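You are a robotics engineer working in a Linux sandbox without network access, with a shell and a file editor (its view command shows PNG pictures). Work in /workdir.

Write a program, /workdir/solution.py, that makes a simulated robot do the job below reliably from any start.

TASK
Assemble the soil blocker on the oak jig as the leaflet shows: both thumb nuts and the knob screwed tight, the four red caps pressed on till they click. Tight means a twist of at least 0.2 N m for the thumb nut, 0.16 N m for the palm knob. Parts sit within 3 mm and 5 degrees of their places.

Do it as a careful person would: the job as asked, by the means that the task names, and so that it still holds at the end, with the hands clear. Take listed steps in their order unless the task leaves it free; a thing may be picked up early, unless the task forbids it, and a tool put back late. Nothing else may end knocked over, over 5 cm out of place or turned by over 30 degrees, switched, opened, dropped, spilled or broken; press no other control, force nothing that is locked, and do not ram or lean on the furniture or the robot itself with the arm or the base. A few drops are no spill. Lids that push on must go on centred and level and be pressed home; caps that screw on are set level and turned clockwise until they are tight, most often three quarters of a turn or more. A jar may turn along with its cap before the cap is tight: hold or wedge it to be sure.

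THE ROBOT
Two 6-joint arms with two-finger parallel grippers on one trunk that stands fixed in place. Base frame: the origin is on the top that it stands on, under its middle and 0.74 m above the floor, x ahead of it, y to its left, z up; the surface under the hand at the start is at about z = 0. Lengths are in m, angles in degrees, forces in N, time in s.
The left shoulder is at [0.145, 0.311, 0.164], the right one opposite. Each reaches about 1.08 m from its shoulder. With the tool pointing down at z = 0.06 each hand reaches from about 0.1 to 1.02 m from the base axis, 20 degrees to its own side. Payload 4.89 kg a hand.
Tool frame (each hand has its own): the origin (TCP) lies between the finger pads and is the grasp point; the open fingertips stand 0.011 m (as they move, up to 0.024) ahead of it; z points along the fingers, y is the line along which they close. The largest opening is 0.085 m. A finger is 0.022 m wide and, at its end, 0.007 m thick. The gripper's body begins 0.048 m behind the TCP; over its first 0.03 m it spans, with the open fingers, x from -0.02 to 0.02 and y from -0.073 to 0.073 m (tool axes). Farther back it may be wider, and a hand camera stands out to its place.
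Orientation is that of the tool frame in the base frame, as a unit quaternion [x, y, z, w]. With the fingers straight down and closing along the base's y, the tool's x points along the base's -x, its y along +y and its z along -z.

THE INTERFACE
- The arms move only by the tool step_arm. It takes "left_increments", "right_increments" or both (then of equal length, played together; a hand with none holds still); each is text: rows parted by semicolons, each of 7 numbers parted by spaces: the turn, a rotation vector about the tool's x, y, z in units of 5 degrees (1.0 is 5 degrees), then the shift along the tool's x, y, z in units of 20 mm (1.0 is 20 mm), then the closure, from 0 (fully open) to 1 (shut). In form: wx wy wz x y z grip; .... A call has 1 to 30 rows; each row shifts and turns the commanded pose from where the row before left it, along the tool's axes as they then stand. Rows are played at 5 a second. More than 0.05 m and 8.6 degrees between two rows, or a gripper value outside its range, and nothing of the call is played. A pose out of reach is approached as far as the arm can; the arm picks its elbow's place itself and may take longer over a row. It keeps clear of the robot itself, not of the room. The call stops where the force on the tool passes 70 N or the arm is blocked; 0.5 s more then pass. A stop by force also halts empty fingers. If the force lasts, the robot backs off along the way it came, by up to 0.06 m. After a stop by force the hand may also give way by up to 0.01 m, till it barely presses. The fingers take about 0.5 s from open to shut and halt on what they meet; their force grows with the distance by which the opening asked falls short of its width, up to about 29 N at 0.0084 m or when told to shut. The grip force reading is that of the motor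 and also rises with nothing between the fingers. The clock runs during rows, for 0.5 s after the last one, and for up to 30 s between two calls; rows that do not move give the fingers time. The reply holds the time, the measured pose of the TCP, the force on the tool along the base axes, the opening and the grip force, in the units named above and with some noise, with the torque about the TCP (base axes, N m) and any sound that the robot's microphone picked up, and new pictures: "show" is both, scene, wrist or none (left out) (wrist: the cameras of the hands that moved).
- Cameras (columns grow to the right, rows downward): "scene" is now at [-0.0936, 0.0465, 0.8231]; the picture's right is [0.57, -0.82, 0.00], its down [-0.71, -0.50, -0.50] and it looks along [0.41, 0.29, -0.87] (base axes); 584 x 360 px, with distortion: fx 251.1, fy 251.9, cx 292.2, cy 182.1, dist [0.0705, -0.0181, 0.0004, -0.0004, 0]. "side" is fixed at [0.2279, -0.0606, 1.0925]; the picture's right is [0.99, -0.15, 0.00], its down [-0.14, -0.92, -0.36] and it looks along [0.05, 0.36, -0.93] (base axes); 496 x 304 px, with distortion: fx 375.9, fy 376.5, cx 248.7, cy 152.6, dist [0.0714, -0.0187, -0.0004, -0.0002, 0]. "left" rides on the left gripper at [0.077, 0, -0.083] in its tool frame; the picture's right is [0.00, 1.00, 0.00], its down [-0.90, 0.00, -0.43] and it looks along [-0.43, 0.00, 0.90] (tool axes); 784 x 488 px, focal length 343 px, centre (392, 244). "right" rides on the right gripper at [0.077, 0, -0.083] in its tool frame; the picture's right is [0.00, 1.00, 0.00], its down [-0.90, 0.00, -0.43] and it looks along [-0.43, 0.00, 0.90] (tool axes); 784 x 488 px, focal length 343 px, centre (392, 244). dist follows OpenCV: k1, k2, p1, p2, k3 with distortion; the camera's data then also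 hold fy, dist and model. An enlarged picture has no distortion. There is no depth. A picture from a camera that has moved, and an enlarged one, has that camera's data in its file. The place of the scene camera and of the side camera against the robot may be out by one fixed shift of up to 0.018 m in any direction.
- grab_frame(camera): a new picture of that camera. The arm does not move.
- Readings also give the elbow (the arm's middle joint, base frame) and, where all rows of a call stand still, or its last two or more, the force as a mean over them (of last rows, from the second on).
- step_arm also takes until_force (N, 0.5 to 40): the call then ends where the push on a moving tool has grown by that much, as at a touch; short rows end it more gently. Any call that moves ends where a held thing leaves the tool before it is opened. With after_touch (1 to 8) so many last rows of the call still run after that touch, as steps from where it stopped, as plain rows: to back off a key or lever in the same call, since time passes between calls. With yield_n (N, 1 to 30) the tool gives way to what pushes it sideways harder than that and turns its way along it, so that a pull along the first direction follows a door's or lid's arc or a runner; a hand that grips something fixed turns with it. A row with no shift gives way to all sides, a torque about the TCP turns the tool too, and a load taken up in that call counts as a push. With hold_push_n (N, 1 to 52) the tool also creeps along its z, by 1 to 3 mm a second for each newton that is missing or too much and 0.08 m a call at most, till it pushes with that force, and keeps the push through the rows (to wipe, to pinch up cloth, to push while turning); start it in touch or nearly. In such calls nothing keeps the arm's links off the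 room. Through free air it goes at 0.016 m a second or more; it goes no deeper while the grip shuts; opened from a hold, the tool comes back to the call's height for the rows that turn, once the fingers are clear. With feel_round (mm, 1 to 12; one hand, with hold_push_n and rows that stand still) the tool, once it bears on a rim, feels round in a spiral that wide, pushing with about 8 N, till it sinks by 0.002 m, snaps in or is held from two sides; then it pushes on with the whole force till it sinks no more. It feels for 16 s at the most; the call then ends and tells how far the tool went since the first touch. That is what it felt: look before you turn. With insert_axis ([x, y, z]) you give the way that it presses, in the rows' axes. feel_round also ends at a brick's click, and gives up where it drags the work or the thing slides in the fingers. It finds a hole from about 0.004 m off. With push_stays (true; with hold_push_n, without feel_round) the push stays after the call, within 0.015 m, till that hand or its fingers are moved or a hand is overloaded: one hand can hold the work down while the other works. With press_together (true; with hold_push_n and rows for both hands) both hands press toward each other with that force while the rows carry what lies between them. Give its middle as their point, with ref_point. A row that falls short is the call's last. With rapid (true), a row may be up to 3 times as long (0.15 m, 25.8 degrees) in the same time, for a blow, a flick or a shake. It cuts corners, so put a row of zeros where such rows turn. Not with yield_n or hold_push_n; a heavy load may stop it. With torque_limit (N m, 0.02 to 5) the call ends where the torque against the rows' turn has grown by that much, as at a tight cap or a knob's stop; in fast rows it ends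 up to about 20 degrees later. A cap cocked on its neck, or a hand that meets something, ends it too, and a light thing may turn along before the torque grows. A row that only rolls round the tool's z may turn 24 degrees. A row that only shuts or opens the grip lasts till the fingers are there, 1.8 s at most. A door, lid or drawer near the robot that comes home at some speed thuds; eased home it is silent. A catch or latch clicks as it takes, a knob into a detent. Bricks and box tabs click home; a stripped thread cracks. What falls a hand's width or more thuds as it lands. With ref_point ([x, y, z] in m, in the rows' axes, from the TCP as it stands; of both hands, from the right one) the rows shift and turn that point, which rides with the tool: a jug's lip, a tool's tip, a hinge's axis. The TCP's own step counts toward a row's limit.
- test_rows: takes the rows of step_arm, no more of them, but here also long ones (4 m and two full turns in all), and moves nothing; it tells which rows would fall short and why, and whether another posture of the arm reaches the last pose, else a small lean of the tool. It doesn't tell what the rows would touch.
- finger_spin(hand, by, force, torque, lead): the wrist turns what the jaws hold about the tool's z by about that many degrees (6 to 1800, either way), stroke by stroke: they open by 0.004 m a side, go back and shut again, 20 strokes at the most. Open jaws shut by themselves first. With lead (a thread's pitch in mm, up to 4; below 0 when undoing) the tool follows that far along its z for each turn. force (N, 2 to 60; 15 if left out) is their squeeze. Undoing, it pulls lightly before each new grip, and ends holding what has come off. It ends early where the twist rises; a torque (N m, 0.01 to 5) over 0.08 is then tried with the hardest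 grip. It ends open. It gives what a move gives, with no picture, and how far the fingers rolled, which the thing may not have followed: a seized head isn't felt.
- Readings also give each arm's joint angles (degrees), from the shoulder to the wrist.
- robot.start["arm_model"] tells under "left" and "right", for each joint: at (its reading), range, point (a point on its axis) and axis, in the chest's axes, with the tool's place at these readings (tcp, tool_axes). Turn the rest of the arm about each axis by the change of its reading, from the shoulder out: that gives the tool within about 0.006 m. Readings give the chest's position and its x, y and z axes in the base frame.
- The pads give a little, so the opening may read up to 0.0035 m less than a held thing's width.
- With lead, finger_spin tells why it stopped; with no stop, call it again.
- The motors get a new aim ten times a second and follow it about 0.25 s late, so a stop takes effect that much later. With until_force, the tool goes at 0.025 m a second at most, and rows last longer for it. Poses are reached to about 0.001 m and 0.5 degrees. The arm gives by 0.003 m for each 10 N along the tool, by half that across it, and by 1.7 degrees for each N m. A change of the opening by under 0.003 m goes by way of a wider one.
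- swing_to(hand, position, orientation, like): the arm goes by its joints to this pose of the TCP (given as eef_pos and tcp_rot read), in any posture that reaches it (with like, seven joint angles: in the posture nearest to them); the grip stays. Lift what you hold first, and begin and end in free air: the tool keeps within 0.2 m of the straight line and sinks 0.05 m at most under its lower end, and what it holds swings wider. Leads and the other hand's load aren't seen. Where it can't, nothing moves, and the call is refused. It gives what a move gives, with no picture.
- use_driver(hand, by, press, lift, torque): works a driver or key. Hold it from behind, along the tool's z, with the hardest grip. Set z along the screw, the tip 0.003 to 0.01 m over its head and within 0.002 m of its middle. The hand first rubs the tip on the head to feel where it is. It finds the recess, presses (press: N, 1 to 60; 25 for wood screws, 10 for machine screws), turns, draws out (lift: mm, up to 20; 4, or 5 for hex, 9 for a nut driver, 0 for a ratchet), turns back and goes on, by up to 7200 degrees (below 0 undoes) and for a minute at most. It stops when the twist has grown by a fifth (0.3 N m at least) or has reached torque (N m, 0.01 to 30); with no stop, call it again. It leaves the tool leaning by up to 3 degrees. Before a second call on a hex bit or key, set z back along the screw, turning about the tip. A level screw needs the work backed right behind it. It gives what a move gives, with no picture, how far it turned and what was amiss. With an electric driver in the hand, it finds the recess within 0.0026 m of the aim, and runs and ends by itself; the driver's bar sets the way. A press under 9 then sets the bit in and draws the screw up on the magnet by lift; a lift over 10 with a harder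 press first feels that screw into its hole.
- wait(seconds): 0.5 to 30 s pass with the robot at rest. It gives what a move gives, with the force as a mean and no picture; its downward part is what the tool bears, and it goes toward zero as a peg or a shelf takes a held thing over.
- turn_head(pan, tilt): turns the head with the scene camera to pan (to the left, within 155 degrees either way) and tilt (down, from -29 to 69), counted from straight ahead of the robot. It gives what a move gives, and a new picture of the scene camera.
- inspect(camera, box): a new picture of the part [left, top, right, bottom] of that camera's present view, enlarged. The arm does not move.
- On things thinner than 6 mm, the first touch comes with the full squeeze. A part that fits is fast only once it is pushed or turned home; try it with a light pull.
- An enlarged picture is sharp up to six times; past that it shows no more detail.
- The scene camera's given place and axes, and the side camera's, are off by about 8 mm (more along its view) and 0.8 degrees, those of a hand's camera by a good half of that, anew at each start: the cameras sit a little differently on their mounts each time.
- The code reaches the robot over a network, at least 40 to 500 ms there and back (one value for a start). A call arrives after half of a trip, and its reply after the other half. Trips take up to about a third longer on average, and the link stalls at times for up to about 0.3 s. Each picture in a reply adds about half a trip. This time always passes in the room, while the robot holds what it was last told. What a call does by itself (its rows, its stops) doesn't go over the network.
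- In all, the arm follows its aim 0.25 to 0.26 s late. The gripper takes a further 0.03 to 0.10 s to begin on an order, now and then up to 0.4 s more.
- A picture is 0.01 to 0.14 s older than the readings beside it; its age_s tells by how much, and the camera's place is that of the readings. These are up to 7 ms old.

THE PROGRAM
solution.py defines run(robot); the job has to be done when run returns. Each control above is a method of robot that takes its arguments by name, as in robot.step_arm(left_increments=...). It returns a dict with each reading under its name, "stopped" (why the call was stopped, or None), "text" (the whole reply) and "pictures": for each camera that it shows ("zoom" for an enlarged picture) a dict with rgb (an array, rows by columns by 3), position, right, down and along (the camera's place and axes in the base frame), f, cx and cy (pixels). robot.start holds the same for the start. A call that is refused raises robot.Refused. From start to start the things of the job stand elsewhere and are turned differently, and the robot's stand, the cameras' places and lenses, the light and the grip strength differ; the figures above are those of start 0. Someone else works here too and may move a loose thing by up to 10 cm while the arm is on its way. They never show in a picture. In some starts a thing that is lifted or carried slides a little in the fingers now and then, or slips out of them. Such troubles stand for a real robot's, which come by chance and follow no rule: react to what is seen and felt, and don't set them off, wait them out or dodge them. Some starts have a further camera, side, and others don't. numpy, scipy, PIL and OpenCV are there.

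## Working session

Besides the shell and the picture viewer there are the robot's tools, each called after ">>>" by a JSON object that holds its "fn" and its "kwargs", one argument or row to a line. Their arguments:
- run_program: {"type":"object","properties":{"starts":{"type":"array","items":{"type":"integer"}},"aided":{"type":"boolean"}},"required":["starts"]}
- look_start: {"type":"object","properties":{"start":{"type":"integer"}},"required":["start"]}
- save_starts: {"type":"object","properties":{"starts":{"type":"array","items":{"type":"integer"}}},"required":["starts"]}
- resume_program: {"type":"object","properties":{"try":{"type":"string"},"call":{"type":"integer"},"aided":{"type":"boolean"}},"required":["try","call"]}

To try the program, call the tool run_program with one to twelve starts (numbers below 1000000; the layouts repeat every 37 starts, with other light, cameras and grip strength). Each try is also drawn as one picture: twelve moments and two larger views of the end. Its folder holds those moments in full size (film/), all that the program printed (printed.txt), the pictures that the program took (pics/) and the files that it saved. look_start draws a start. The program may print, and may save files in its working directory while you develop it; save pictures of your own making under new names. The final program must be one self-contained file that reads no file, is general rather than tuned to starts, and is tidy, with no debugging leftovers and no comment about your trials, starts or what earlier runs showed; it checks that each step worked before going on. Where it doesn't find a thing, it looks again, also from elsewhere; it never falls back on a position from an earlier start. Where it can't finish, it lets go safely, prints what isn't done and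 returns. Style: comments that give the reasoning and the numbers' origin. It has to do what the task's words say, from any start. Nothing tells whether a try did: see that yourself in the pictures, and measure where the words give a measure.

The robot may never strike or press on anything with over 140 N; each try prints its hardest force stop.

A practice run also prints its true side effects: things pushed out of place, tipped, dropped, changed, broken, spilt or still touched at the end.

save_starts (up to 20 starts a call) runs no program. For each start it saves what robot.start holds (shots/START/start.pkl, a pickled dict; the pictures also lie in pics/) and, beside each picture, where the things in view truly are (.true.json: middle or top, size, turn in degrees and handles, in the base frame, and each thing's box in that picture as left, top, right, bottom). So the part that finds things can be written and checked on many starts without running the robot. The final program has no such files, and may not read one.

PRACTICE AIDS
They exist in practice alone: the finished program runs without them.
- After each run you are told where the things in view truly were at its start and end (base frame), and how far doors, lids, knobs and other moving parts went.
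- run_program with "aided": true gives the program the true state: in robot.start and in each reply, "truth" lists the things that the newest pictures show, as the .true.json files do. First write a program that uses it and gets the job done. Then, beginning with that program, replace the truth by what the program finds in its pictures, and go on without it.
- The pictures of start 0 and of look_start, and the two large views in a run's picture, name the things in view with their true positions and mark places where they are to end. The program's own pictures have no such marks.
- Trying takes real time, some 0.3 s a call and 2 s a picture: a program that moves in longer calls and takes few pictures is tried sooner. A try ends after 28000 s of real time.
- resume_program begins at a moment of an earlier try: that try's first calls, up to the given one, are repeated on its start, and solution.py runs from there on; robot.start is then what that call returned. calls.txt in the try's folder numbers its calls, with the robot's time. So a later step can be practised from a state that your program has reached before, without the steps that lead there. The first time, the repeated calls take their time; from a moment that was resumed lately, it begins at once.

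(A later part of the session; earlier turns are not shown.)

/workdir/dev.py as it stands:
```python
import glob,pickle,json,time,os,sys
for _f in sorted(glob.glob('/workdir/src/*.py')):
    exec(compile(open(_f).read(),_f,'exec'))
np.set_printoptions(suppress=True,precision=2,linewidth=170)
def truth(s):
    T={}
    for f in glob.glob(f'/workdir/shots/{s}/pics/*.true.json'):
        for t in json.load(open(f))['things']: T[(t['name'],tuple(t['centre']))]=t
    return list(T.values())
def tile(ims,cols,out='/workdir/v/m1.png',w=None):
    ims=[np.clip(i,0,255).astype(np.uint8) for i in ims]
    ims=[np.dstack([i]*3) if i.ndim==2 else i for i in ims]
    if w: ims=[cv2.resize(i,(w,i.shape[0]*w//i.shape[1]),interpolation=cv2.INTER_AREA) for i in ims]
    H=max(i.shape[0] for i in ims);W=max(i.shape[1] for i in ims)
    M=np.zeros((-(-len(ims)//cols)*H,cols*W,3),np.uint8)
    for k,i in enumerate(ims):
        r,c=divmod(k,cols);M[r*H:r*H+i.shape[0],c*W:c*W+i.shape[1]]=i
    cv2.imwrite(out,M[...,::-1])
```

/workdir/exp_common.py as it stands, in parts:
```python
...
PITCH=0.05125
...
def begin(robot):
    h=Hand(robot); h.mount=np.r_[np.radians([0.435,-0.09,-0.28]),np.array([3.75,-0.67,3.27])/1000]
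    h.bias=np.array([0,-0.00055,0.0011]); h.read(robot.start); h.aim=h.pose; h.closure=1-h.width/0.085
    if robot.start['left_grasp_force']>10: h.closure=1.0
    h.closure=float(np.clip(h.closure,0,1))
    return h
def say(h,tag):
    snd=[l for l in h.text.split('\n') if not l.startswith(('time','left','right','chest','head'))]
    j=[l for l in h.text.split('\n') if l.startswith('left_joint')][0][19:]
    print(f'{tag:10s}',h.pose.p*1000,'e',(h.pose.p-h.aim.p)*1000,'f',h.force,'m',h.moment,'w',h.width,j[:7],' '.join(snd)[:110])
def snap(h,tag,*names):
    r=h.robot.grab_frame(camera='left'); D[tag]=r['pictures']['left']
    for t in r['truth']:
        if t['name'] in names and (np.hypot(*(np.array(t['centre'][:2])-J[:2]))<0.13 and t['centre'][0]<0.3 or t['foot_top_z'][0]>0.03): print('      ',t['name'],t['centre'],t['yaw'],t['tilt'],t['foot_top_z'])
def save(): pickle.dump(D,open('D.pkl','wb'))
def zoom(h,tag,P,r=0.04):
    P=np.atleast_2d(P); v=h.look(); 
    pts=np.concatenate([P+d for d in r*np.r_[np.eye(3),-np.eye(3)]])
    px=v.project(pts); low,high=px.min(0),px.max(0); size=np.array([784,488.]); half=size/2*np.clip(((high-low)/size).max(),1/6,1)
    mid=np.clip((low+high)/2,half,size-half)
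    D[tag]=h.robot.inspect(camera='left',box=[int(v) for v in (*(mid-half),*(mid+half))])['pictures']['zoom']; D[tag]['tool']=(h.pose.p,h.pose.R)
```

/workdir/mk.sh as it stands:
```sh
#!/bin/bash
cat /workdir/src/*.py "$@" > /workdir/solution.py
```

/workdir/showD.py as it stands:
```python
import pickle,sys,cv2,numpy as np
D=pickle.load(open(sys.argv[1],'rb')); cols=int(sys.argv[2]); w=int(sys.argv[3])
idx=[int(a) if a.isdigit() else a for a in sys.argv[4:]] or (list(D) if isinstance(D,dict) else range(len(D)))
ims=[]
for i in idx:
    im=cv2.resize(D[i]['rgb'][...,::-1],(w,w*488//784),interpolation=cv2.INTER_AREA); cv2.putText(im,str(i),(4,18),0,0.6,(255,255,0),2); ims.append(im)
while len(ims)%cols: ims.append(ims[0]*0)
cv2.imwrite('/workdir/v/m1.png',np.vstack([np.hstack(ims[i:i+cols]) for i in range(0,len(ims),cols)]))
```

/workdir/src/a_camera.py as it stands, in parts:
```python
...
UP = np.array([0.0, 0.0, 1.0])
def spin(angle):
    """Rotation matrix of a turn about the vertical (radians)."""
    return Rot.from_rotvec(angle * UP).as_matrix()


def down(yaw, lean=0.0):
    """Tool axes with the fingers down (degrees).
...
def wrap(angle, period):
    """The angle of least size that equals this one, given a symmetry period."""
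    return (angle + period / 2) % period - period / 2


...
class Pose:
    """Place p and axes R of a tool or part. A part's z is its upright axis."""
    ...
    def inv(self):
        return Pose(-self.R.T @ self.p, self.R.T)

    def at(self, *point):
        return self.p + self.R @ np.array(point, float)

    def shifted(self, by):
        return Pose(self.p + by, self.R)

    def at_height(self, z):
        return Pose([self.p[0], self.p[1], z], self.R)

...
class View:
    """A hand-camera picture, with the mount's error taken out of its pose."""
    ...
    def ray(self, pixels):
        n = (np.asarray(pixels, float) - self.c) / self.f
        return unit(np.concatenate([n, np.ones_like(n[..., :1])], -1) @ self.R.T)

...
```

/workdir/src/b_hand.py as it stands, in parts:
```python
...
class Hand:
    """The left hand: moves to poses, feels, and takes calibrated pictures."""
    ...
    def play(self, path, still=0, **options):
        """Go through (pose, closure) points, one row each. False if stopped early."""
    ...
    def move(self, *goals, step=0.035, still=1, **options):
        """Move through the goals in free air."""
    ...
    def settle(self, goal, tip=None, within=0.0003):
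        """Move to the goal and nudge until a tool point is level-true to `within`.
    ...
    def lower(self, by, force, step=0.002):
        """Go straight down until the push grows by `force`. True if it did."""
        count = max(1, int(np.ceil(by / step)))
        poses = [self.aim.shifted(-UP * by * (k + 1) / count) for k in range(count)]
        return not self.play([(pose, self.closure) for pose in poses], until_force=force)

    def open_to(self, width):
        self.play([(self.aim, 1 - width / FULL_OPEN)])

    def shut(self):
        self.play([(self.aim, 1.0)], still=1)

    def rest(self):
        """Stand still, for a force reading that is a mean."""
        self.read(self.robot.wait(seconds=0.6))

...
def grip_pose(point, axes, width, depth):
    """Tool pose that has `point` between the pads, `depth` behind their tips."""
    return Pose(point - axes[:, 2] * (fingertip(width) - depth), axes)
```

>>> {"fn": "resume_program", "kwargs": {
  "try": "020_start0",
  "call": 510,
  "aided": true
}}

```text
start 0: the program ran to its end; ended at 1095 s after 223 calls; force stops 0; side effects: none; picture: runs/022_start0/film.png
truly, at the start (base frame, m): four-cell mould middle [0.494, 0.533, 0.053], turned -89.0 degrees; guide bar middle [0.354, 0.464, 0.019], turned -85.0 degrees; press bar middle [0.414, 0.468, 0.025], turned -85.0 degrees; ejector middle [0.529, 0.319, 0.077], turned -100.0 degrees; spring middle [0.328, 0.198, 0.041], turned 81.0 degrees; ejector middle [0.608, 0.305, 0.077], turned -100.0 degrees; spring middle [0.318, 0.135, 0.041], turned 81.0 degrees; ejector middle [0.515, 0.24, 0.077], turned -100.0 degrees; spring middle [0.384, 0.189, 0.041], turned 81.0 degrees; ejector middle [0.594, 0.226, 0.077], turned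 -100.0 degrees; spring middle [0.374, 0.126, 0.041], turned 81.0 degrees; push cap middle [0.215, 0.216, 0.016], turned 81.0 degrees; push cap middle [0.205, 0.152, 0.016], turned 81.0 degrees; push cap middle [0.271, 0.207, 0.016], turned 81.0 degrees; push cap middle [0.261, 0.143, 0.016], turned 81.0 degrees; thumb nut middle [0.159, 0.224, 0.015], turned 81.0 degrees
truly, at the end (base frame, m): four-cell mould middle [0.262, 0.469, 0.073], turned -90.0 degrees; guide bar middle [0.263, 0.469, 0.11], turned -90.0 degrees; press bar middle [0.264, 0.469, 0.191], turned -90.0 degrees; ejector middle [0.263, 0.546, 0.129], turned -180.0 degrees; spring middle [0.263, 0.494, 0.148], turned 80.0 degrees; ejector middle [0.263, 0.444, 0.129], turned 180.0 degrees; spring middle [0.262, 0.393, 0.148], turned 80.0 degrees; ejector middle [0.263, 0.495, 0.129], turned 180.0 degrees; spring middle [0.263, 0.546, 0.148], turned 80.0 degrees; ejector middle [0.263, 0.393, 0.129], turned 180.0 degrees; spring middle [0.263, 0.444, 0.148], turned 78.0 degrees; push cap middle [0.215, 0.216, 0.016], turned 81.0 degrees; push cap middle [0.205, 0.152, 0.016], turned 81.0 degrees; push cap middle [0.271, 0.207, 0.016], turned 81.0 degrees; push cap middle [0.261, 0.144, 0.016], turned 81.0 degrees; thumb nut middle [0.263, 0.589, 0.122], turned 107.0 degrees
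4, 0.546, 0.148] 80.0 0 [0.115, 0.18]
shut       [332.9  198.35  70.7 ] e [ 0.11 -0.01 -0.26] f [0.7 1.4 0.3] m [ 0.02  0.01 -0.02] w 0.0143 [12.6,  
down       [268.5  494.05 177.5 ] e [ 0.02 -0.81  0.02] f [0.5 1.  0.5] m [ 0.04 -0.01  0.03] w 0.0143 [-38.3, stopped in row 20 (left hand): the force on the tool changed by as much as was asked; the commanded pose now l
[ 0.41 -0.87  0.01]
       spring [0.263, 0.494, 0.148] 80.0 0 [0.115, 0.18]
       spring [0.264, 0.546, 0.148] 80.0 0 [0.115, 0.18]
shut       [378.5  125.65  70.7 ] e [-0.61 -1.1   0.04] f [ 0.2 -0.5  0. ] m [-0.02 -0.02  0.  ] w 0.0146 [19.8,  
down       [266.5  443.45 176.5 ] e [-1.01 -1.44 -0.02] f [-0.2  0.1 -0.1] m [-0.02 -0.02  0.  ] w 0.0146 [-30.1, stopped in row 20 (left hand): the force on the tool changed by as much as was asked; the commanded pose now l
[-1.06 -0.23 -0.99]
       spring [0.263, 0.494, 0.148] 80.0 0 [0.115, 0.18]
       spring [0.264, 0.546, 0.148] 80.0 0 [0.115, 0.18]
       spring [0.263, 0.444, 0.148] 78.0 0 [0.115, 0.18]
shut       [322.7  134.95  70.5 ] e [-0.46 -1.32 -0.4 ] f [0.2 0.3 1.1] m [0.04 0.04 0.02] w 0.0144 [21.0,  
down       [267.   391.75 177.5 ] e [-0.41 -1.58  0.11] f [-0.6 -1.   0.9] m [-0.03  0.   -0.02] w 0.0144 [-20.2, stopped in row 20 (left hand): the force on the tool changed by as much as was asked; the commanded pose now l
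[-0.02 -0.68  0.01]
       spring [0.263, 0.494, 0.148] 80.0 0 [0.115, 0.18]
       spring [0.262, 0.393, 0.148] 80.0 0 [0.115, 0.18]
       spring [0.264, 0.546, 0.148] 80.0 0 [0.115, 0.18]
       spring [0.263, 0.444, 0.148] 78.0 0 [0.115, 0.18]
shut       [413.9  464.85  38.4 ] e [-0.63 -0.59  0.18] f [-0.1  0.1 -0.4] m [0.   0.03 0.01] w 0.0239 [-22.8, 
over       [264.3  465.85 230.9 ] e [-0.24 -1.18 -0.01] f [-0.7  0.3 -0.8] m [ 0.04 -0.01 -0.02] w 0.0239 [-42.4, 
       press bar [0.264, 0.469, 0.218] -91.0 0 [0.206, 0.229]
down       [263.9  465.25 204.3 ] e [-0.66 -1.77  0.01] f [-0.3  0.   0.4] m [0.09 0.04 0.03] w 0.0239 [-42.3, stopped in row 11 (left hand): the force on the tool changed by as much as was asked; the commanded pose now l
[ 0.53 -1.07 -0.59]
       press bar [0.264, 0.469, 0.191] -91.0 0 [0.18, 0.202]
       press bar [0.264, 0.469, 0.191] -90.0 0 [0.18, 0.202]
       spring [0.263, 0.494, 0.148] 80.0 0 [0.115, 0.18]
       spring [0.262, 0.393, 0.148] 80.0 0 [0.115, 0.18]
       spring [0.263, 0.546, 0.148] 80.0 0 [0.115, 0.18]
       spring [0.263, 0.444, 0.148] 78.0 0 [0.115, 0.18]
```

```bash
cd /workdir; tail -1 runs/022_start0/calls.txt; python3 showD.py runs/022_start0/D.pkl 3 520 s1_hover s1_grip s1_over s3_done p_grip p_done
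```

```text
733 1095.0 s wait
```

View /workdir/v/m1.png

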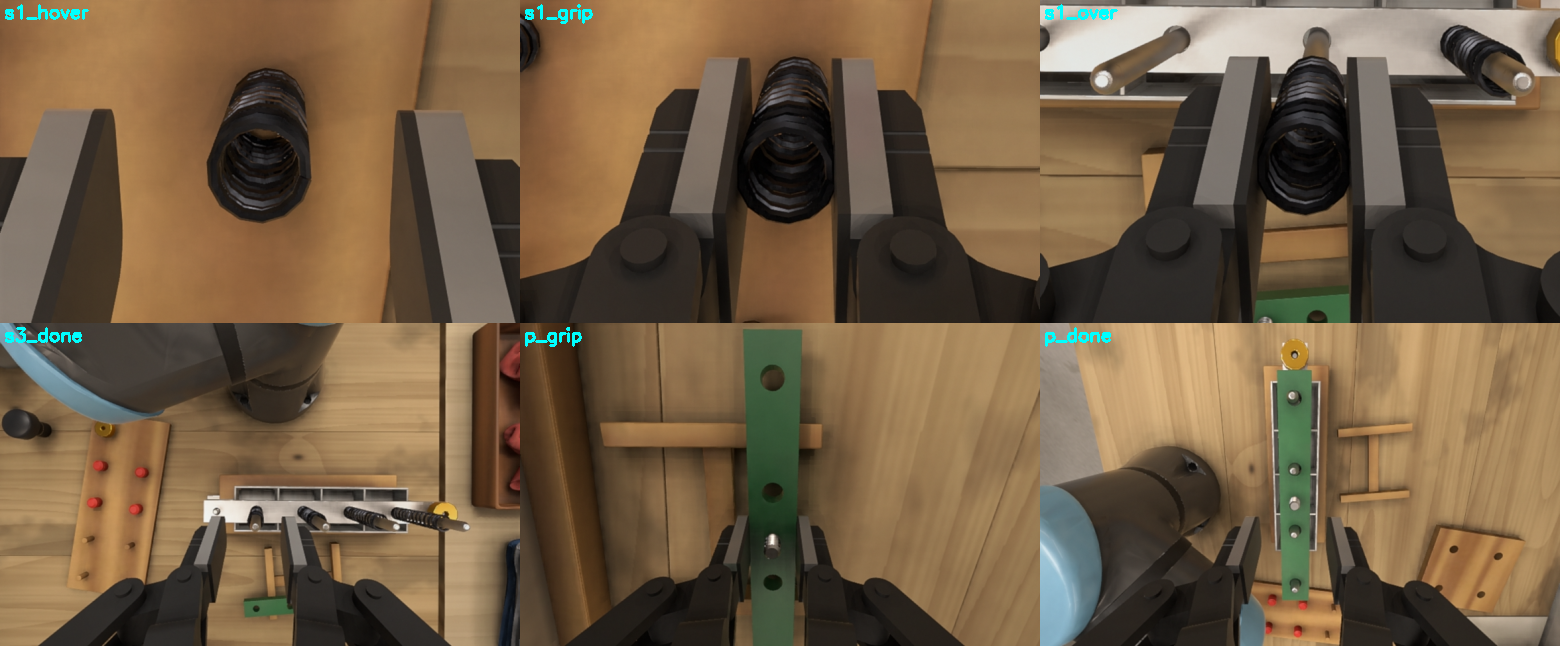

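```bash
cd /workdir; cat > e10.py <<'EOF'
def run(robot):
    h=begin(robot)
    G=Pose([0.2632,0.4692,0],spin(np.radians(89.9)))
    for k,xy in enumerate([(0.271,0.207),(0.215,0.216)]):
        P=np.array([*xy,0.008])
        g=grip_pose(P+UP*0.0226,down(0,25),0.016,0.0165)
        h.move(h.aim.at_height(0.28),g.at_height(0.28)); h.open_to(0.03); h.settle(g.shifted(UP*0.03)); zoom(h,f'c{k}_hover',P,0.03); h.settle(g); h.shut(); say(h,'shut'); zoom(h,f'c{k}_grip',P,0.03)
        h.move(g.shifted(UP*0.04),step=0.01); h.move(g.at_height(0.26))
        T=G.at((1.5-k)*PITCH,0,0.200)
        t=grip_pose(T+UP*0.0226,down(0,25),0.016,0.0165)
        h.move(t.at_height(0.26)); h.settle(t.shifted(UP*0.005)); zoom(h,f'c{k}_over',T,0.03); snap(h,'x','push cap')
        h.lower(0.02,3,0.002); say(h,'down'); print((h.pose.p-t.p)*1000); snap(h,'x','push cap')
        for i in range(14):
            h.play([(h.aim.shifted(-UP*0.001),1.0)],still=2)
            snd=[l for l in h.text.split('\n') if not l.startswith(('time','left','right','chest','head'))]
            print(f'{(h.aim.p-t.p)[2]*1000:.1f}',(h.pose.p-t.p)*1000,h.force,snd)
            if snd or h.force[2]>30: break
        snap(h,'x','push cap','press bar'); zoom(h,f'c{k}_down',T,0.03)
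        h.open_to(0.03); h.move(h.aim.at_height(0.27),step=0.02); snap(h,f'c{k}_done','push cap')
    h.move(Pose([0.28,0.3,0.28],down(0,25)),Pose([0.22,0.05,0.15],down(0,25))); snap(h,'k_look'); print([ (t['name'],t['centre']) for t in robot.grab_frame(camera='left')['truth'] if 'knob' in t['name']])
    h.rest()
    save()
EOF
./mk.sh exp_common.py e10.py
```

```text
(no output)
```

>>> {"fn": "resume_program", "kwargs": {
  "try": "022_start0",
  "call": 733,
  "aided": true
}}

```text
start 0: the program ran to its end; ended at 1239 s after 115 calls; force stops 0; side effects: none; picture: runs/023_start0/film.png
truly, at the start (base frame, m): four-cell mould middle [0.494, 0.533, 0.053], turned -89.0 degrees; guide bar middle [0.354, 0.464, 0.019], turned -85.0 degrees; press bar middle [0.414, 0.468, 0.025], turned -85.0 degrees; ejector middle [0.529, 0.319, 0.077], turned -100.0 degrees; spring middle [0.328, 0.198, 0.041], turned 81.0 degrees; ejector middle [0.608, 0.305, 0.077], turned -100.0 degrees; spring middle [0.318, 0.135, 0.041], turned 81.0 degrees; ejector middle [0.515, 0.24, 0.077], turned -100.0 degrees; spring middle [0.384, 0.189, 0.041], turned 81.0 degrees; ejector middle [0.594, 0.226, 0.077], turned -100.0 degrees; spring middle [0.374, 0.126, 0.041], turned 81.0 degrees; push cap middle [0.215, 0.216, 0.016], turned 81.0 degrees; push cap middle [0.205, 0.152, 0.016], turned 81.0 degrees; push cap middle [0.271, 0.207, 0.016], turned 81.0 degrees; push cap middle [0.261, 0.143, 0.016], turned 81.0 degrees; thumb nut middle [0.159, 0.224, 0.015], turned 81.0 degrees
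truly, at the end (base frame, m): four-cell mould middle [0.262, 0.469, 0.073], turned -90.0 degrees; guide bar middle [0.263, 0.469, 0.11], turned -90.0 degrees; press bar middle [0.263, 0.469, 0.191], turned -91.0 degrees; ejector middle [0.264, 0.547, 0.129], turned 179.0 degrees; spring middle [0.263, 0.495, 0.148], turned 81.0 degrees; ejector middle [0.263, 0.444, 0.129], turned 180.0 degrees; spring middle [0.262, 0.392, 0.148], turned 80.0 degrees; ejector middle [0.264, 0.495, 0.129], turned 179.0 degrees; spring middle [0.264, 0.548, 0.148], turned 79.0 degrees; ejector middle [0.263, 0.393, 0.129], turned 180.0 degrees; spring middle [0.263, 0.444, 0.148], turned 82.0 degrees; push cap middle [0.264, 0.495, 0.199], turned 78.0 degrees; push cap middle [0.205, 0.153, 0.016], turned 81.0 degrees; push cap middle [0.264, 0.547, 0.199], turned 78.0 degrees; push cap middle [0.261, 0.144, 0.016], turned 81.0 degrees; thumb nut middle [0.263, 0.589, 0.122], turned 107.0 degrees
 commanded
[ 0.6   0.08 -8.61]
       push cap [0.264, 0.547, 0.199] 81.0 0 [0.191, 0.207]
-9.6 [ 0.6   0.08 -8.71] [-0.2  1.2 -0.8] []
-10.6 [ 0.6   0.08 -8.71] [ 0.1 -1.   3.5] []
-11.6 [ 0.4   0.58 -8.71] [-0.5 -2.   7. ] []
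-12.6 [ 0.6   0.48 -8.81] [-1.9 -2.7  9.7] []
-13.6 [ 0.9   0.38 -8.81] [-1.3 -1.9 12.7] []
-14.6 [ 1.    0.28 -9.11] [-2.3 -1.9 15.4] []
-15.5 [ 1.1   1.18 -9.31] [-2.3 -2.8 17.4] []
-16.5 [ 1.4   0.88 -9.61] [-3.5 -2.3 17.7] []
-17.5 [  1.6    0.68 -11.01] [-3.  -2.1 17.9] []
-18.5 [  1.5    0.58 -12.01] [-1.6 -0.7 17.6] []
-19.5 [  1.5    0.58 -12.01] [-1.7 -1.6 17.7] []
-20.5 [  1.6    0.58 -12.21] [-2.  -0.5 20.4] []
-21.4 [  1.7    0.58 -12.21] [-1.7 -2.  23.5] []
-22.4 [  1.8    0.58 -12.31] [-2.9 -1.8 26.7] []
       press bar [0.264, 0.469, 0.191] -91.0 0 [0.18, 0.202]
       push cap [0.265, 0.547, 0.199] 78.0 0 [0.191, 0.206]
       push cap [0.264, 0.547, 0.199] 78.0 0 [0.191, 0.206]
shut       [218.2  215.95  38.1 ] e [-0.31  1.35  1.4 ] f [-0.8 -0.5  0.6] m [ 0.02  0.02 -0.01] w 0.0157 [14.1,  
       push cap [0.264, 0.495, 0.212] 81.0 1 [0.205, 0.22]
       push cap [0.264, 0.547, 0.199] 78.0 0 [0.191, 0.206]
down       [266.8  495.35 221.4 ] e [ 0.7   0.97 -0.04] f [ 0.1  0.  -1. ] m [ 0.03 -0.02 -0.04] w 0.0157 [-38.7, heard: snap stopped in row 8 (left hand): the force on the tool changed by as much as was asked; the commanded
[ 0.19  0.53 -8.41]
       push cap [0.264, 0.496, 0.199] 81.0 1 [0.191, 0.207]
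       push cap [0.264, 0.547, 0.199] 78.0 0 [0.191, 0.206]
-9.4 [ 0.69 -0.67 -8.71] [-0.1  0.8  1.9] []
-10.3 [ 0.39  0.33 -8.31] [-0.2  0.   3.6] []
-11.3 [ 0.59  0.23 -8.41] [-1.1 -0.1  6.9] []
-12.3 [ 0.49  0.83 -8.31] [-0.9 -1.7  9.6] []
-13.3 [ 0.39  0.13 -8.51] [-0.9 -1.4 12.5] []
-14.3 [ 0.59  0.73 -8.41] [-2.  -2.3 15.4] []
-15.3 [ 0.39  0.63 -8.71] [ 0.2 -2.9 17.7] []
-16.2 [  0.49   0.13 -10.21] [ 0.7 -2.4 17.5] []
-17.2 [  0.49  -0.57 -10.81] [-0.5 -1.7 17.4] []
-18.2 [  0.79   0.23 -12.21] [-2.3 -2.9 17.9] []
-19.2 [  0.79   0.23 -12.21] [-1.  -2.2 17.9] []
-20.2 [  0.69   0.23 -12.21] [ 0.2 -3.7 21.5] []
-21.2 [  0.89   0.23 -12.31] [-1.  -3.7 23.9] []
-22.2 [  1.09   0.13 -12.31] [-2.2 -0.4 28.3] []
       press bar [0.264, 0.469, 0.191] -91.0 0 [0.18, 0.202]
       push cap [0.264, 0.496, 0.199] 78.0 0 [0.191, 0.206]
       push cap [0.264, 0.547, 0.199] 78.0 0 [0.191, 0.206]
       push cap [0.264, 0.495, 0.199] 78.0 0 [0.191, 0.206]
       push cap [0.264, 0.547, 0.199] 78.0 0 [0.191, 0.206]
[]
```

```bash
cd /workdir; tail -1 runs/023_start0/calls.txt; head -5 runs/023_start0/printed.txt | cut -c1-330; python3 showD.py runs/023_start0/D.pkl 3 520 c1_hover c1_grip c1_over c1_down c1_done k_look
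```

```text
848 1239.0 s wait
shut       [274.5  206.75  37.8 ] e [-0.57  0.88 -1.84] f [-0.2  0.6  0.4] m [ 0.01  0.   -0.01] w 0.0157 [13.5,  
       push cap [0.263, 0.547, 0.213] 81.0 0 [0.205, 0.221]
down       [267.3  546.15 221.2 ] e [0.94 0.77 0.03] f [ 0.3  0.5 -1.1] m [-0.01  0.02 -0.01] w 0.0157 [-46.0, heard: snap stopped in row 8 (left hand): the force on the tool changed by as much as was asked; the commanded
[ 0.6   0.08 -8.61]
       push cap [0.264, 0.547, 0.199] 81.0 0 [0.191, 0.207]
```

View /workdir/v/m1.png

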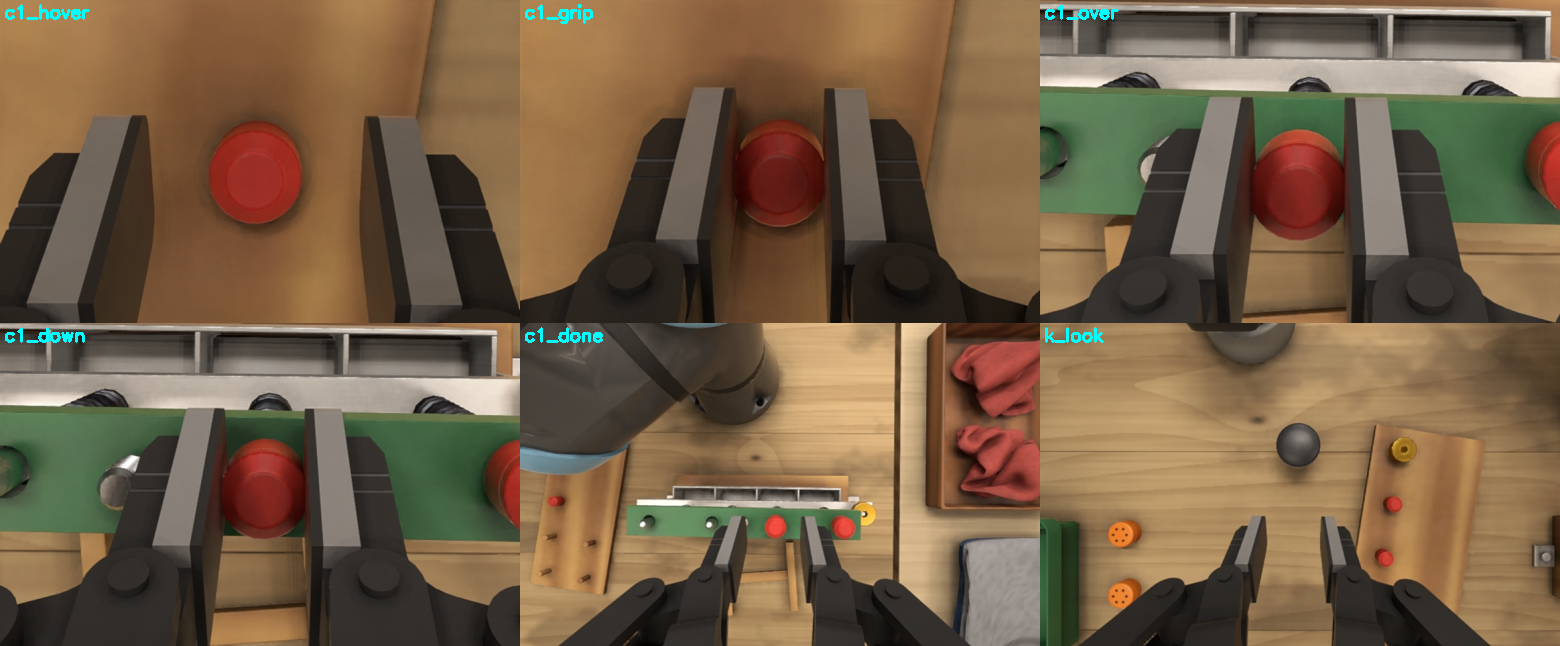

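```bash
cd /workdir; python3 -c "
import pickle
D=pickle.load(open('runs/007_start0/D.pkl','rb')); print(list(D))
"; python3 showD.py runs/007_start0/D.pkl 3 520 $(python3 -c "
import pickle
D=pickle.load(open('runs/007_start0/D.pkl','rb')); print(' '.join([k for k in D if 'kn' in k][:3]))
")
```

```text
['jigtop', 'jigtop0', 'jigtop1', 'jigtop2', 'jigtop3', 'jigside', 'jigside0', 'jigside1', 'jigside2', 'jigside3', 'bars', 'bars0', 'bars1', 'bars2', 'bars3', 'mouldtop', 'mouldtop0', 'mouldtop1', 'mouldtop2', 'mouldtop3', 'mouldside', 'mouldside0', 'mouldside1', 'mouldside2', 'mouldside3', 'rod', 'rod0', 'rod1', 'spring', 'spring0', 'spring1', 'spring2', 'small', 'small0', 'small1', 'small2', 'small3']
```

View /workdir/v/m1.png

```text
read_image /workdir/v/m1.png failed: ret.returncode=1, ret.stderr=b'convert: the picture is 1560x4199 pixels; each side may be at most 4096\n'
```

```bash
cd /workdir; python3 showD.py runs/007_start0/D.pkl 3 520 small0 small1 small2 small3 spring0 rod0
```

```text
(no output)
```

View /workdir/v/m1.png

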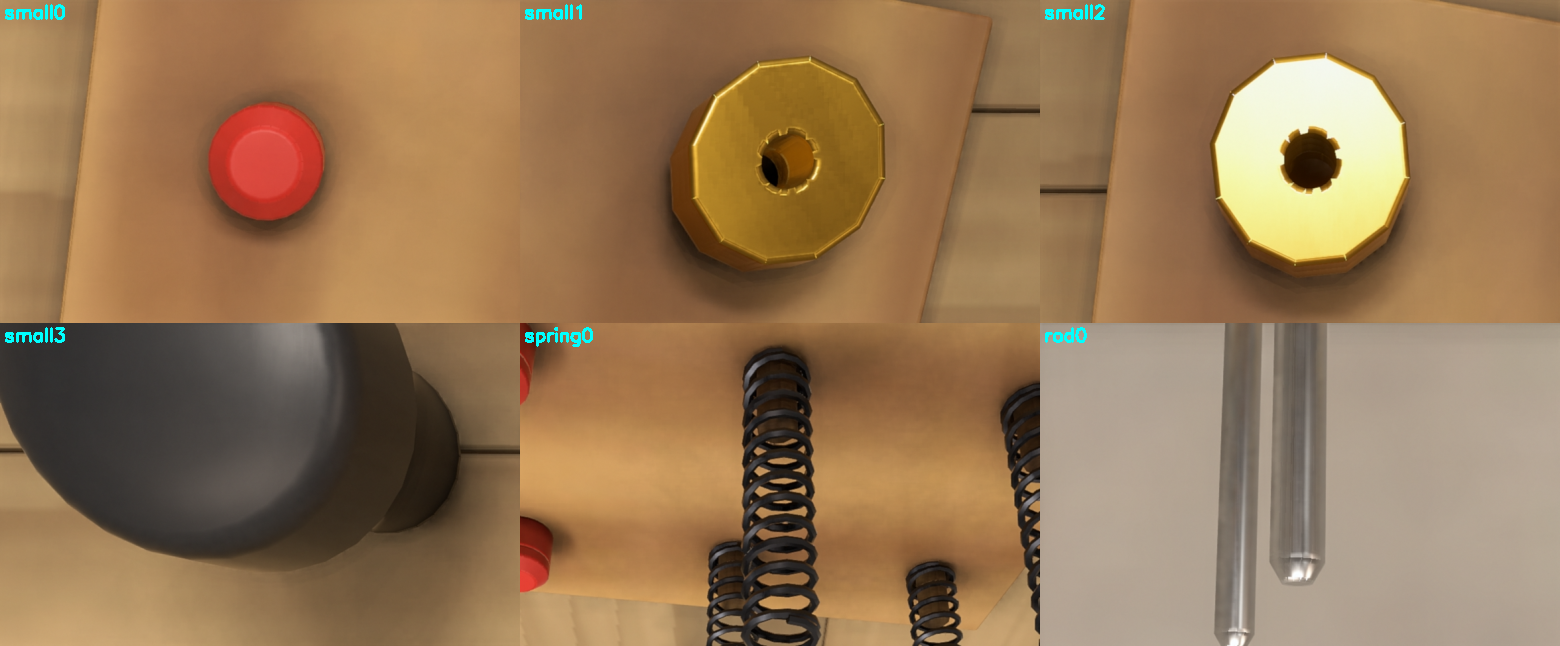

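```bash
cd /workdir; cat > t7.py <<'EOF'
from dev import *
D=pickle.load(open('runs/023_start0/D.pkl','rb'))
M=np.r_[np.radians([0.435,-0.09,-0.28]),np.array([3.75,-0.67,3.27])/1000]
v=View(D['k_look'],M)
m=(v.rgb.astype(int).max(2)-v.rgb.astype(int).min(2)<18)&(v.rgb.max(2)<190); m[:130]=0;m[240:]=0;m[:,:330]=0;m[:,450:]=0
ys,xs=np.nonzero(m); c=np.array([(xs.min()+xs.max())/2,(ys.min()+ys.max())/2]); r=v.ray(c); print(c,xs.max()-xs.min(),ys.max()-ys.min(), v.p+r*(0.04-v.p[2])/r[2])
EOF
python3 t7.py
```

```text
[389. 184.] 62 64 [0.15 0.05 0.04]
```

```bash
cd /workdir; sed -i 's/v.p+r\*(0.04-v.p\[2\])\/r\[2\])/1000*(v.p+r*(0.04-v.p[2])\/r[2]))/' t7.py; python3 t7.py; cat > e11.py <<'EOF'
def run(robot):
    h=begin(robot)
    K=np.array([KX,KY,0])
    for i,(yaw,lean,p) in enumerate([(0,-25,[0.02,0,0.10]),(-90,-30,[0,0.04,0.075]),(0,45,[0.01,0,0.12])]):
        if i==0: continue
        h.move(Pose(K+p,down(yaw,lean))); zoom(h,f'k_side{i}',K+UP*0.023,0.035)
    g=grip_pose(K+UP*0.046,down(0,25),0.042,0.0165)
    h.move(g.at_height(0.13)); h.open_to(0.06); h.settle(g.shifted(UP*0.04)); zoom(h,'k_hover',K+UP*0.03,0.04); h.settle(g); h.shut(); say(h,'shut'); zoom(h,'k_grip',K+UP*0.03,0.04)
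    h.move(g.shifted(UP*0.04),step=0.01); h.move(g.at_height(0.30))
    T=np.array([0.2634,0.4694,0.202])
    t=grip_pose(T+UP*0.046,down(20,25),0.042,0.0165)
    h.move(Pose([0.32,0.3,0.3],g.R),t.at_height(0.30)); h.settle(t.shifted(UP*0.006)); zoom(h,'k_over',T+UP*0.03,0.04); snap(h,'x','palm knob')
    h.lower(0.02,3,0.002); say(h,'down'); print((h.pose.p-t.p)*1000); snap(h,'x','palm knob')
    S=T*[1,1,0]
    def about(pose,deg,dz=0): 
        R=spin(np.radians(deg)); return Pose(S+R@(pose.p-S)+UP*dz,R@pose.R)
    start=h.aim; A=80; T=np.arange(1,11)/10
    for k in range(45):
        dz=-0.00125*A/360
        done=h.play([(about(start,-A*t,dz*t),1.0) for t in T],still=2,torque_limit=0.25)
        tq=h.moment[2]+np.cross(h.pose.p-S,h.force)[2]
        if k%5==0 or abs(tq)>0.08 or not done: say(h,f's{k} {tq:.2f}')
        if not done: break
        c=1-0.052/0.085
        start=start.shifted(UP*dz)
        h.play([(h.aim,c)]+[(about(start,-A*(1-t)),c) for t in T]+[(start,c),(start,1.0)])
    print(h.text[:500]); h.rest(); print(h.moment, (h.pose.p-t.p)*1000)
    h.open_to(0.06); h.move(h.aim.at_height(0.31)); snap(h,'k_done','palm knob','press bar')
    h.move(Pose([0.36,0.47,0.24],down(180,-25))); zoom(h,'k_side3',S+UP*0.2,0.05)
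    h.rest()
    save()
EOF
```

```text
[389. 184.] 62 64 [147.03  52.82  40.  ]
```

```bash
cd /workdir; sed -i 's/KX/0.1470/; s/KY/0.0528/; /k_side3/d' e11.py; ./mk.sh exp_common.py e11.py
```

```text
(no output)
```

>>> {"fn": "resume_program", "kwargs": {
  "try": "023_start0",
  "call": 848,
  "aided": true
}}

```text
start 0: the program ran to its end; ended at 1518 s after 114 calls; force stops 0; side effects: none; picture: runs/024_start0/film.png
truly, at the start (base frame, m): four-cell mould middle [0.494, 0.533, 0.053], turned -89.0 degrees; guide bar middle [0.354, 0.464, 0.019], turned -85.0 degrees; press bar middle [0.414, 0.468, 0.025], turned -85.0 degrees; ejector middle [0.529, 0.319, 0.077], turned -100.0 degrees; spring middle [0.328, 0.198, 0.041], turned 81.0 degrees; ejector middle [0.608, 0.305, 0.077], turned -100.0 degrees; spring middle [0.318, 0.135, 0.041], turned 81.0 degrees; ejector middle [0.515, 0.24, 0.077], turned -100.0 degrees; spring middle [0.384, 0.189, 0.041], turned 81.0 degrees; ejector middle [0.594, 0.226, 0.077], turned -100.0 degrees; spring middle [0.374, 0.126, 0.041], turned 81.0 degrees; push cap middle [0.215, 0.216, 0.016], turned 81.0 degrees; push cap middle [0.205, 0.152, 0.016], turned 81.0 degrees; push cap middle [0.271, 0.207, 0.016], turned 81.0 degrees; push cap middle [0.261, 0.143, 0.016], turned 81.0 degrees; thumb nut middle [0.159, 0.224, 0.015], turned 81.0 degrees
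truly, at the end (base frame, m): four-cell mould middle [0.263, 0.469, 0.073], turned -91.0 degrees; guide bar middle [0.263, 0.469, 0.11], turned -91.0 degrees; press bar middle [0.263, 0.469, 0.191], turned -89.0 degrees; ejector middle [0.263, 0.547, 0.129], turned 180.0 degrees; spring middle [0.263, 0.495, 0.148], turned 80.0 degrees; ejector middle [0.263, 0.444, 0.129], turned -180.0 degrees; spring middle [0.264, 0.392, 0.148], turned 80.0 degrees; ejector middle [0.263, 0.496, 0.129], turned 179.0 degrees; spring middle [0.264, 0.547, 0.148], turned 74.0 degrees; ejector middle [0.263, 0.393, 0.129], turned 179.0 degrees; spring middle [0.263, 0.444, 0.148], turned 80.0 degrees; push cap middle [0.263, 0.496, 0.199], turned 78.0 degrees; push cap middle [0.205, 0.153, 0.016], turned 81.0 degrees; push cap middle [0.263, 0.547, 0.199], turned 74.0 degrees; push cap middle [0.261, 0.144, 0.016], turned 81.0 degrees; thumb nut middle [0.265, 0.589, 0.122], turned 107.0 degrees
shut       [149.9   52.55  51.6 ] e [ 0.02 -0.65  0.69] f [ 0.5  0.  -0.7] m [-0.03 -0.01  0.02] w 0.0415 [43.3,  
down       [265.9  470.45 249.1 ] e [-0.37  0.01 -0.  ] f [ 0.9  0.6 -0.3] m [-0.02 -0.04  0.03] w 0.0415 [-41.2, stopped in row 8 (left hand): the force on the tool changed by as much as was asked; the commanded pose now li
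[ 0.15  0.19 -4.27]
s0 0.04    [265.   466.45 249.1 ] e [ 0.13 -0.31  0.26] f [-0.3  0.3  3.3] m [0.01 0.02 0.04] w 0.0415 [-21.5, 
s5 0.03    [264.6  466.45 247.4 ] e [-0.3  -0.25 -0.07] f [ 0.3 -0.2  2.6] m [-0.01  0.02  0.03] w 0.0418 [-21.8, 
s8 0.08    [264.7  466.65 246.9 ] e [-0.24 -0.14  0.32] f [0.8 0.3 2.7] m [0.02 0.01 0.08] w 0.0418 [-21.6, 
s10 0.02   [265.4  466.15 245.9 ] e [ 0.44 -0.62 -0.11] f [-1.3 -0.1  3.4] m [-0.01  0.03  0.02] w 0.0418 [-21.4, 
s15 0.01   [264.9  466.35 244.5 ] e [ 0.01 -0.4  -0.14] f [ 0.3 -1.4  0.2] m [ 0.   -0.01  0.01] w 0.0418 [-21.7, 
s20 0.03   [264.8  466.35 242.9 ] e [-0.11 -0.39 -0.37] f [ 1.  -0.5 -0.4] m [-0.01 -0.04  0.03] w 0.0419 [-21.5, 
s25 -0.01  [265.   466.55 242.2 ] e [ 0.09 -0.14  0.29] f [ 0.5 -1.1  0.1] m [ 0.03  0.01 -0.01] w 0.0413 [-21.6, 
s26 0.23   [264.7  466.45 241.3 ] e [-0.18 -0.3  -0.37] f [-0.6  0.4  2. ] m [-0.02 -0.01  0.23] w 0.0413 [-21.6, 
s27 -0.02  [267.1  468.95 241.8 ] e [ 0.67 -0.6   0.2 ] f [ 0.   0.3 -0.2] m [-0.04  0.01 -0.02] w 0.0416 [-35.5, stopped in row 4 (left hand): the torque grew by the amount asked; the commanded pose is now the measured one
time: 1511.7
left_eef_pos: [0.2671, 0.4695, 0.2407]
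left_tcp_rot: [-0.031, 0.976, -0.007, -0.217]
left_contact_force: [0.0, 0.3, -0.2]
left_moment: [-0.04, 0.01, -0.02]
left_width: 0.0416
left_grasp_force: 29.0
left_joint angles: [-35.5, -27.8, 0.0, 124.1, 74.7, 102.9, -29.3]
left_elbow: [-0.0974, 0.2984, 0.538]
right_eef_pos: [0.3161, -0.242, 0.3212]
right_tcp_rot: [0.0, 1.0, 0.0, 0.0]
right_contact_force: [-0.1, 0.1, 0.1]
right_moment: [-0.03, -0.01, 0.01]
right_width: 0.0854
right_grasp_force
[-0.1   0.01 -0.02] [  1.45  -1.21 -11.57]
       press bar [0.263, 0.469, 0.191] -89.0 0 [0.18, 0.202]
```

```bash
cd /workdir; python3 showD.py runs/024_start0/D.pkl 3 520 k_side1 k_side2 k_hover k_grip k_over k_done
```

```text
(no output)
```

View /workdir/v/m1.png

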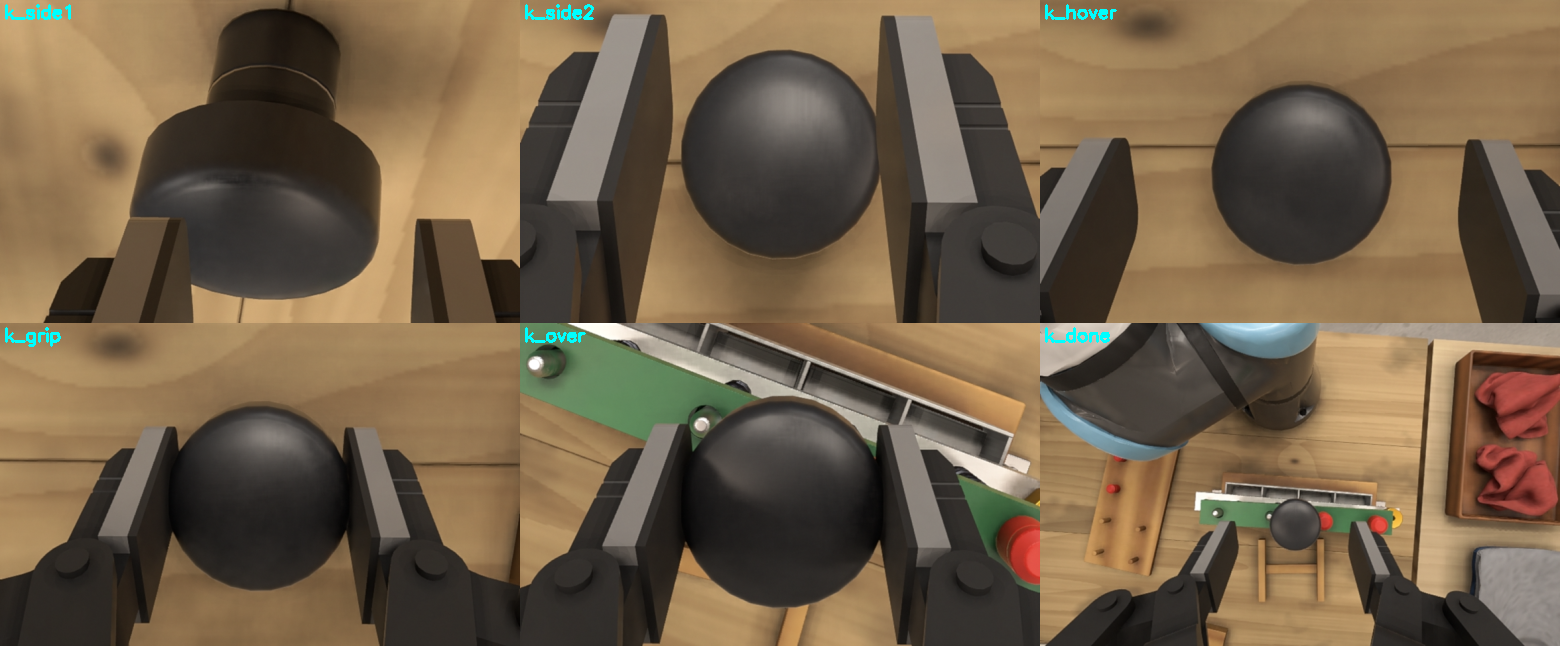

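```bash
cd /workdir; cat > e12.py <<'EOF'
def run(robot):
    h=Hand(robot)
    robot.step_arm(right_increments=';'.join(['0 0 0 0.5 -2 0 0']*7))
    def tr(): return robot.grab_frame(camera='left')['truth']
    def near(T,name,p): 
        c=[t for t in T if t['name']==name]
        return min(c,key=lambda t:np.linalg.norm(np.array(t['centre'])-p)) if c else None
    T0=robot.start['truth']
    jobs=[]
    for name,n,hz,yaw,lean,w,d in [('four-cell mould',1,0.070,-90,10,0.054,0.016),('ejector',2,0.133,90,25,0.008,0.016),('press bar',1,0.0225,-90,10,0.024,0.007),('spring',2,0.061,0,25,0.015,0.014),('push cap',2,0.0306,0,25,0.016,0.0165)]:
        c=sorted([t for t in T0 if t['name']==name],key=lambda t:-t['centre'][1])
        jobs+=[(t,hz,yaw,lean,w,d) for t in c[:n]]
    for t,hz,yaw,lean,w,d in jobs:
        name=t['name']
        def G(t):
            y=yaw if name in('spring','push cap') else yaw+wrap(t['yaw']-yaw,90 if name=='ejector' else 180)
            return grip_pose(np.array([*t['centre'][:2],hz]),down(y,lean),w,d)
        g=G(t); h.move(h.aim.at_height(0.27),g.at_height(0.27),g.shifted(UP*0.06)); h.open_to(min(0.085,w+0.025))
        t2=near(tr(),name,t['centre'])
        if t2 is None or np.linalg.norm(np.array(t2['centre'])-t['centre'])>0.002:
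            print('MOVED',name,t['centre'],t['yaw'],t2 and (t2['centre'],t2['yaw']),h.robot and '')
            if t2 is None: continue
            g=G(t2); h.move(h.aim.at_height(0.2),g.at_height(0.2))
        t=t2; h.settle(g,within=0.0006); h.shut()
        rel0=h.pose.inv().at(*t['centre']); ok=True
        for k,goal in enumerate([g.shifted(UP*0.04),g.at_height(0.28),Pose([0.33,0.40,0.28],g.R),g.at_height(0.28),g.shifted(UP*0.04)]):
            done=h.move(goal)
            if not done: print('  STOP',name,k,h.pose.p,h.stopped[:80],h.width,[l for l in h.text.split('\n') if 'heard' in l])
            if not done or k in (0,2,4):
                t3=near(tr(),name,h.pose.at(*rel0)); rel=h.pose.inv().at(*t3['centre'])
                if np.linalg.norm(rel-rel0)>0.0022 or t3['tilt']>1: print('  SLID',name,k,(rel-rel0)*1000,t3['tilt'],t3['centre'],h.width); ok=False; rel0=rel
            if not done: break
        if not done: h.open_to(0.06); continue
        h.lower(0.045,3,0.005); h.open_to(min(0.085,w+0.02))
    print('grip',h.robot.step_arm(left_increments='0 0 0 0 0 -2 0')['time'])
EOF
./mk.sh e12.py
```

```text
(no output)
```

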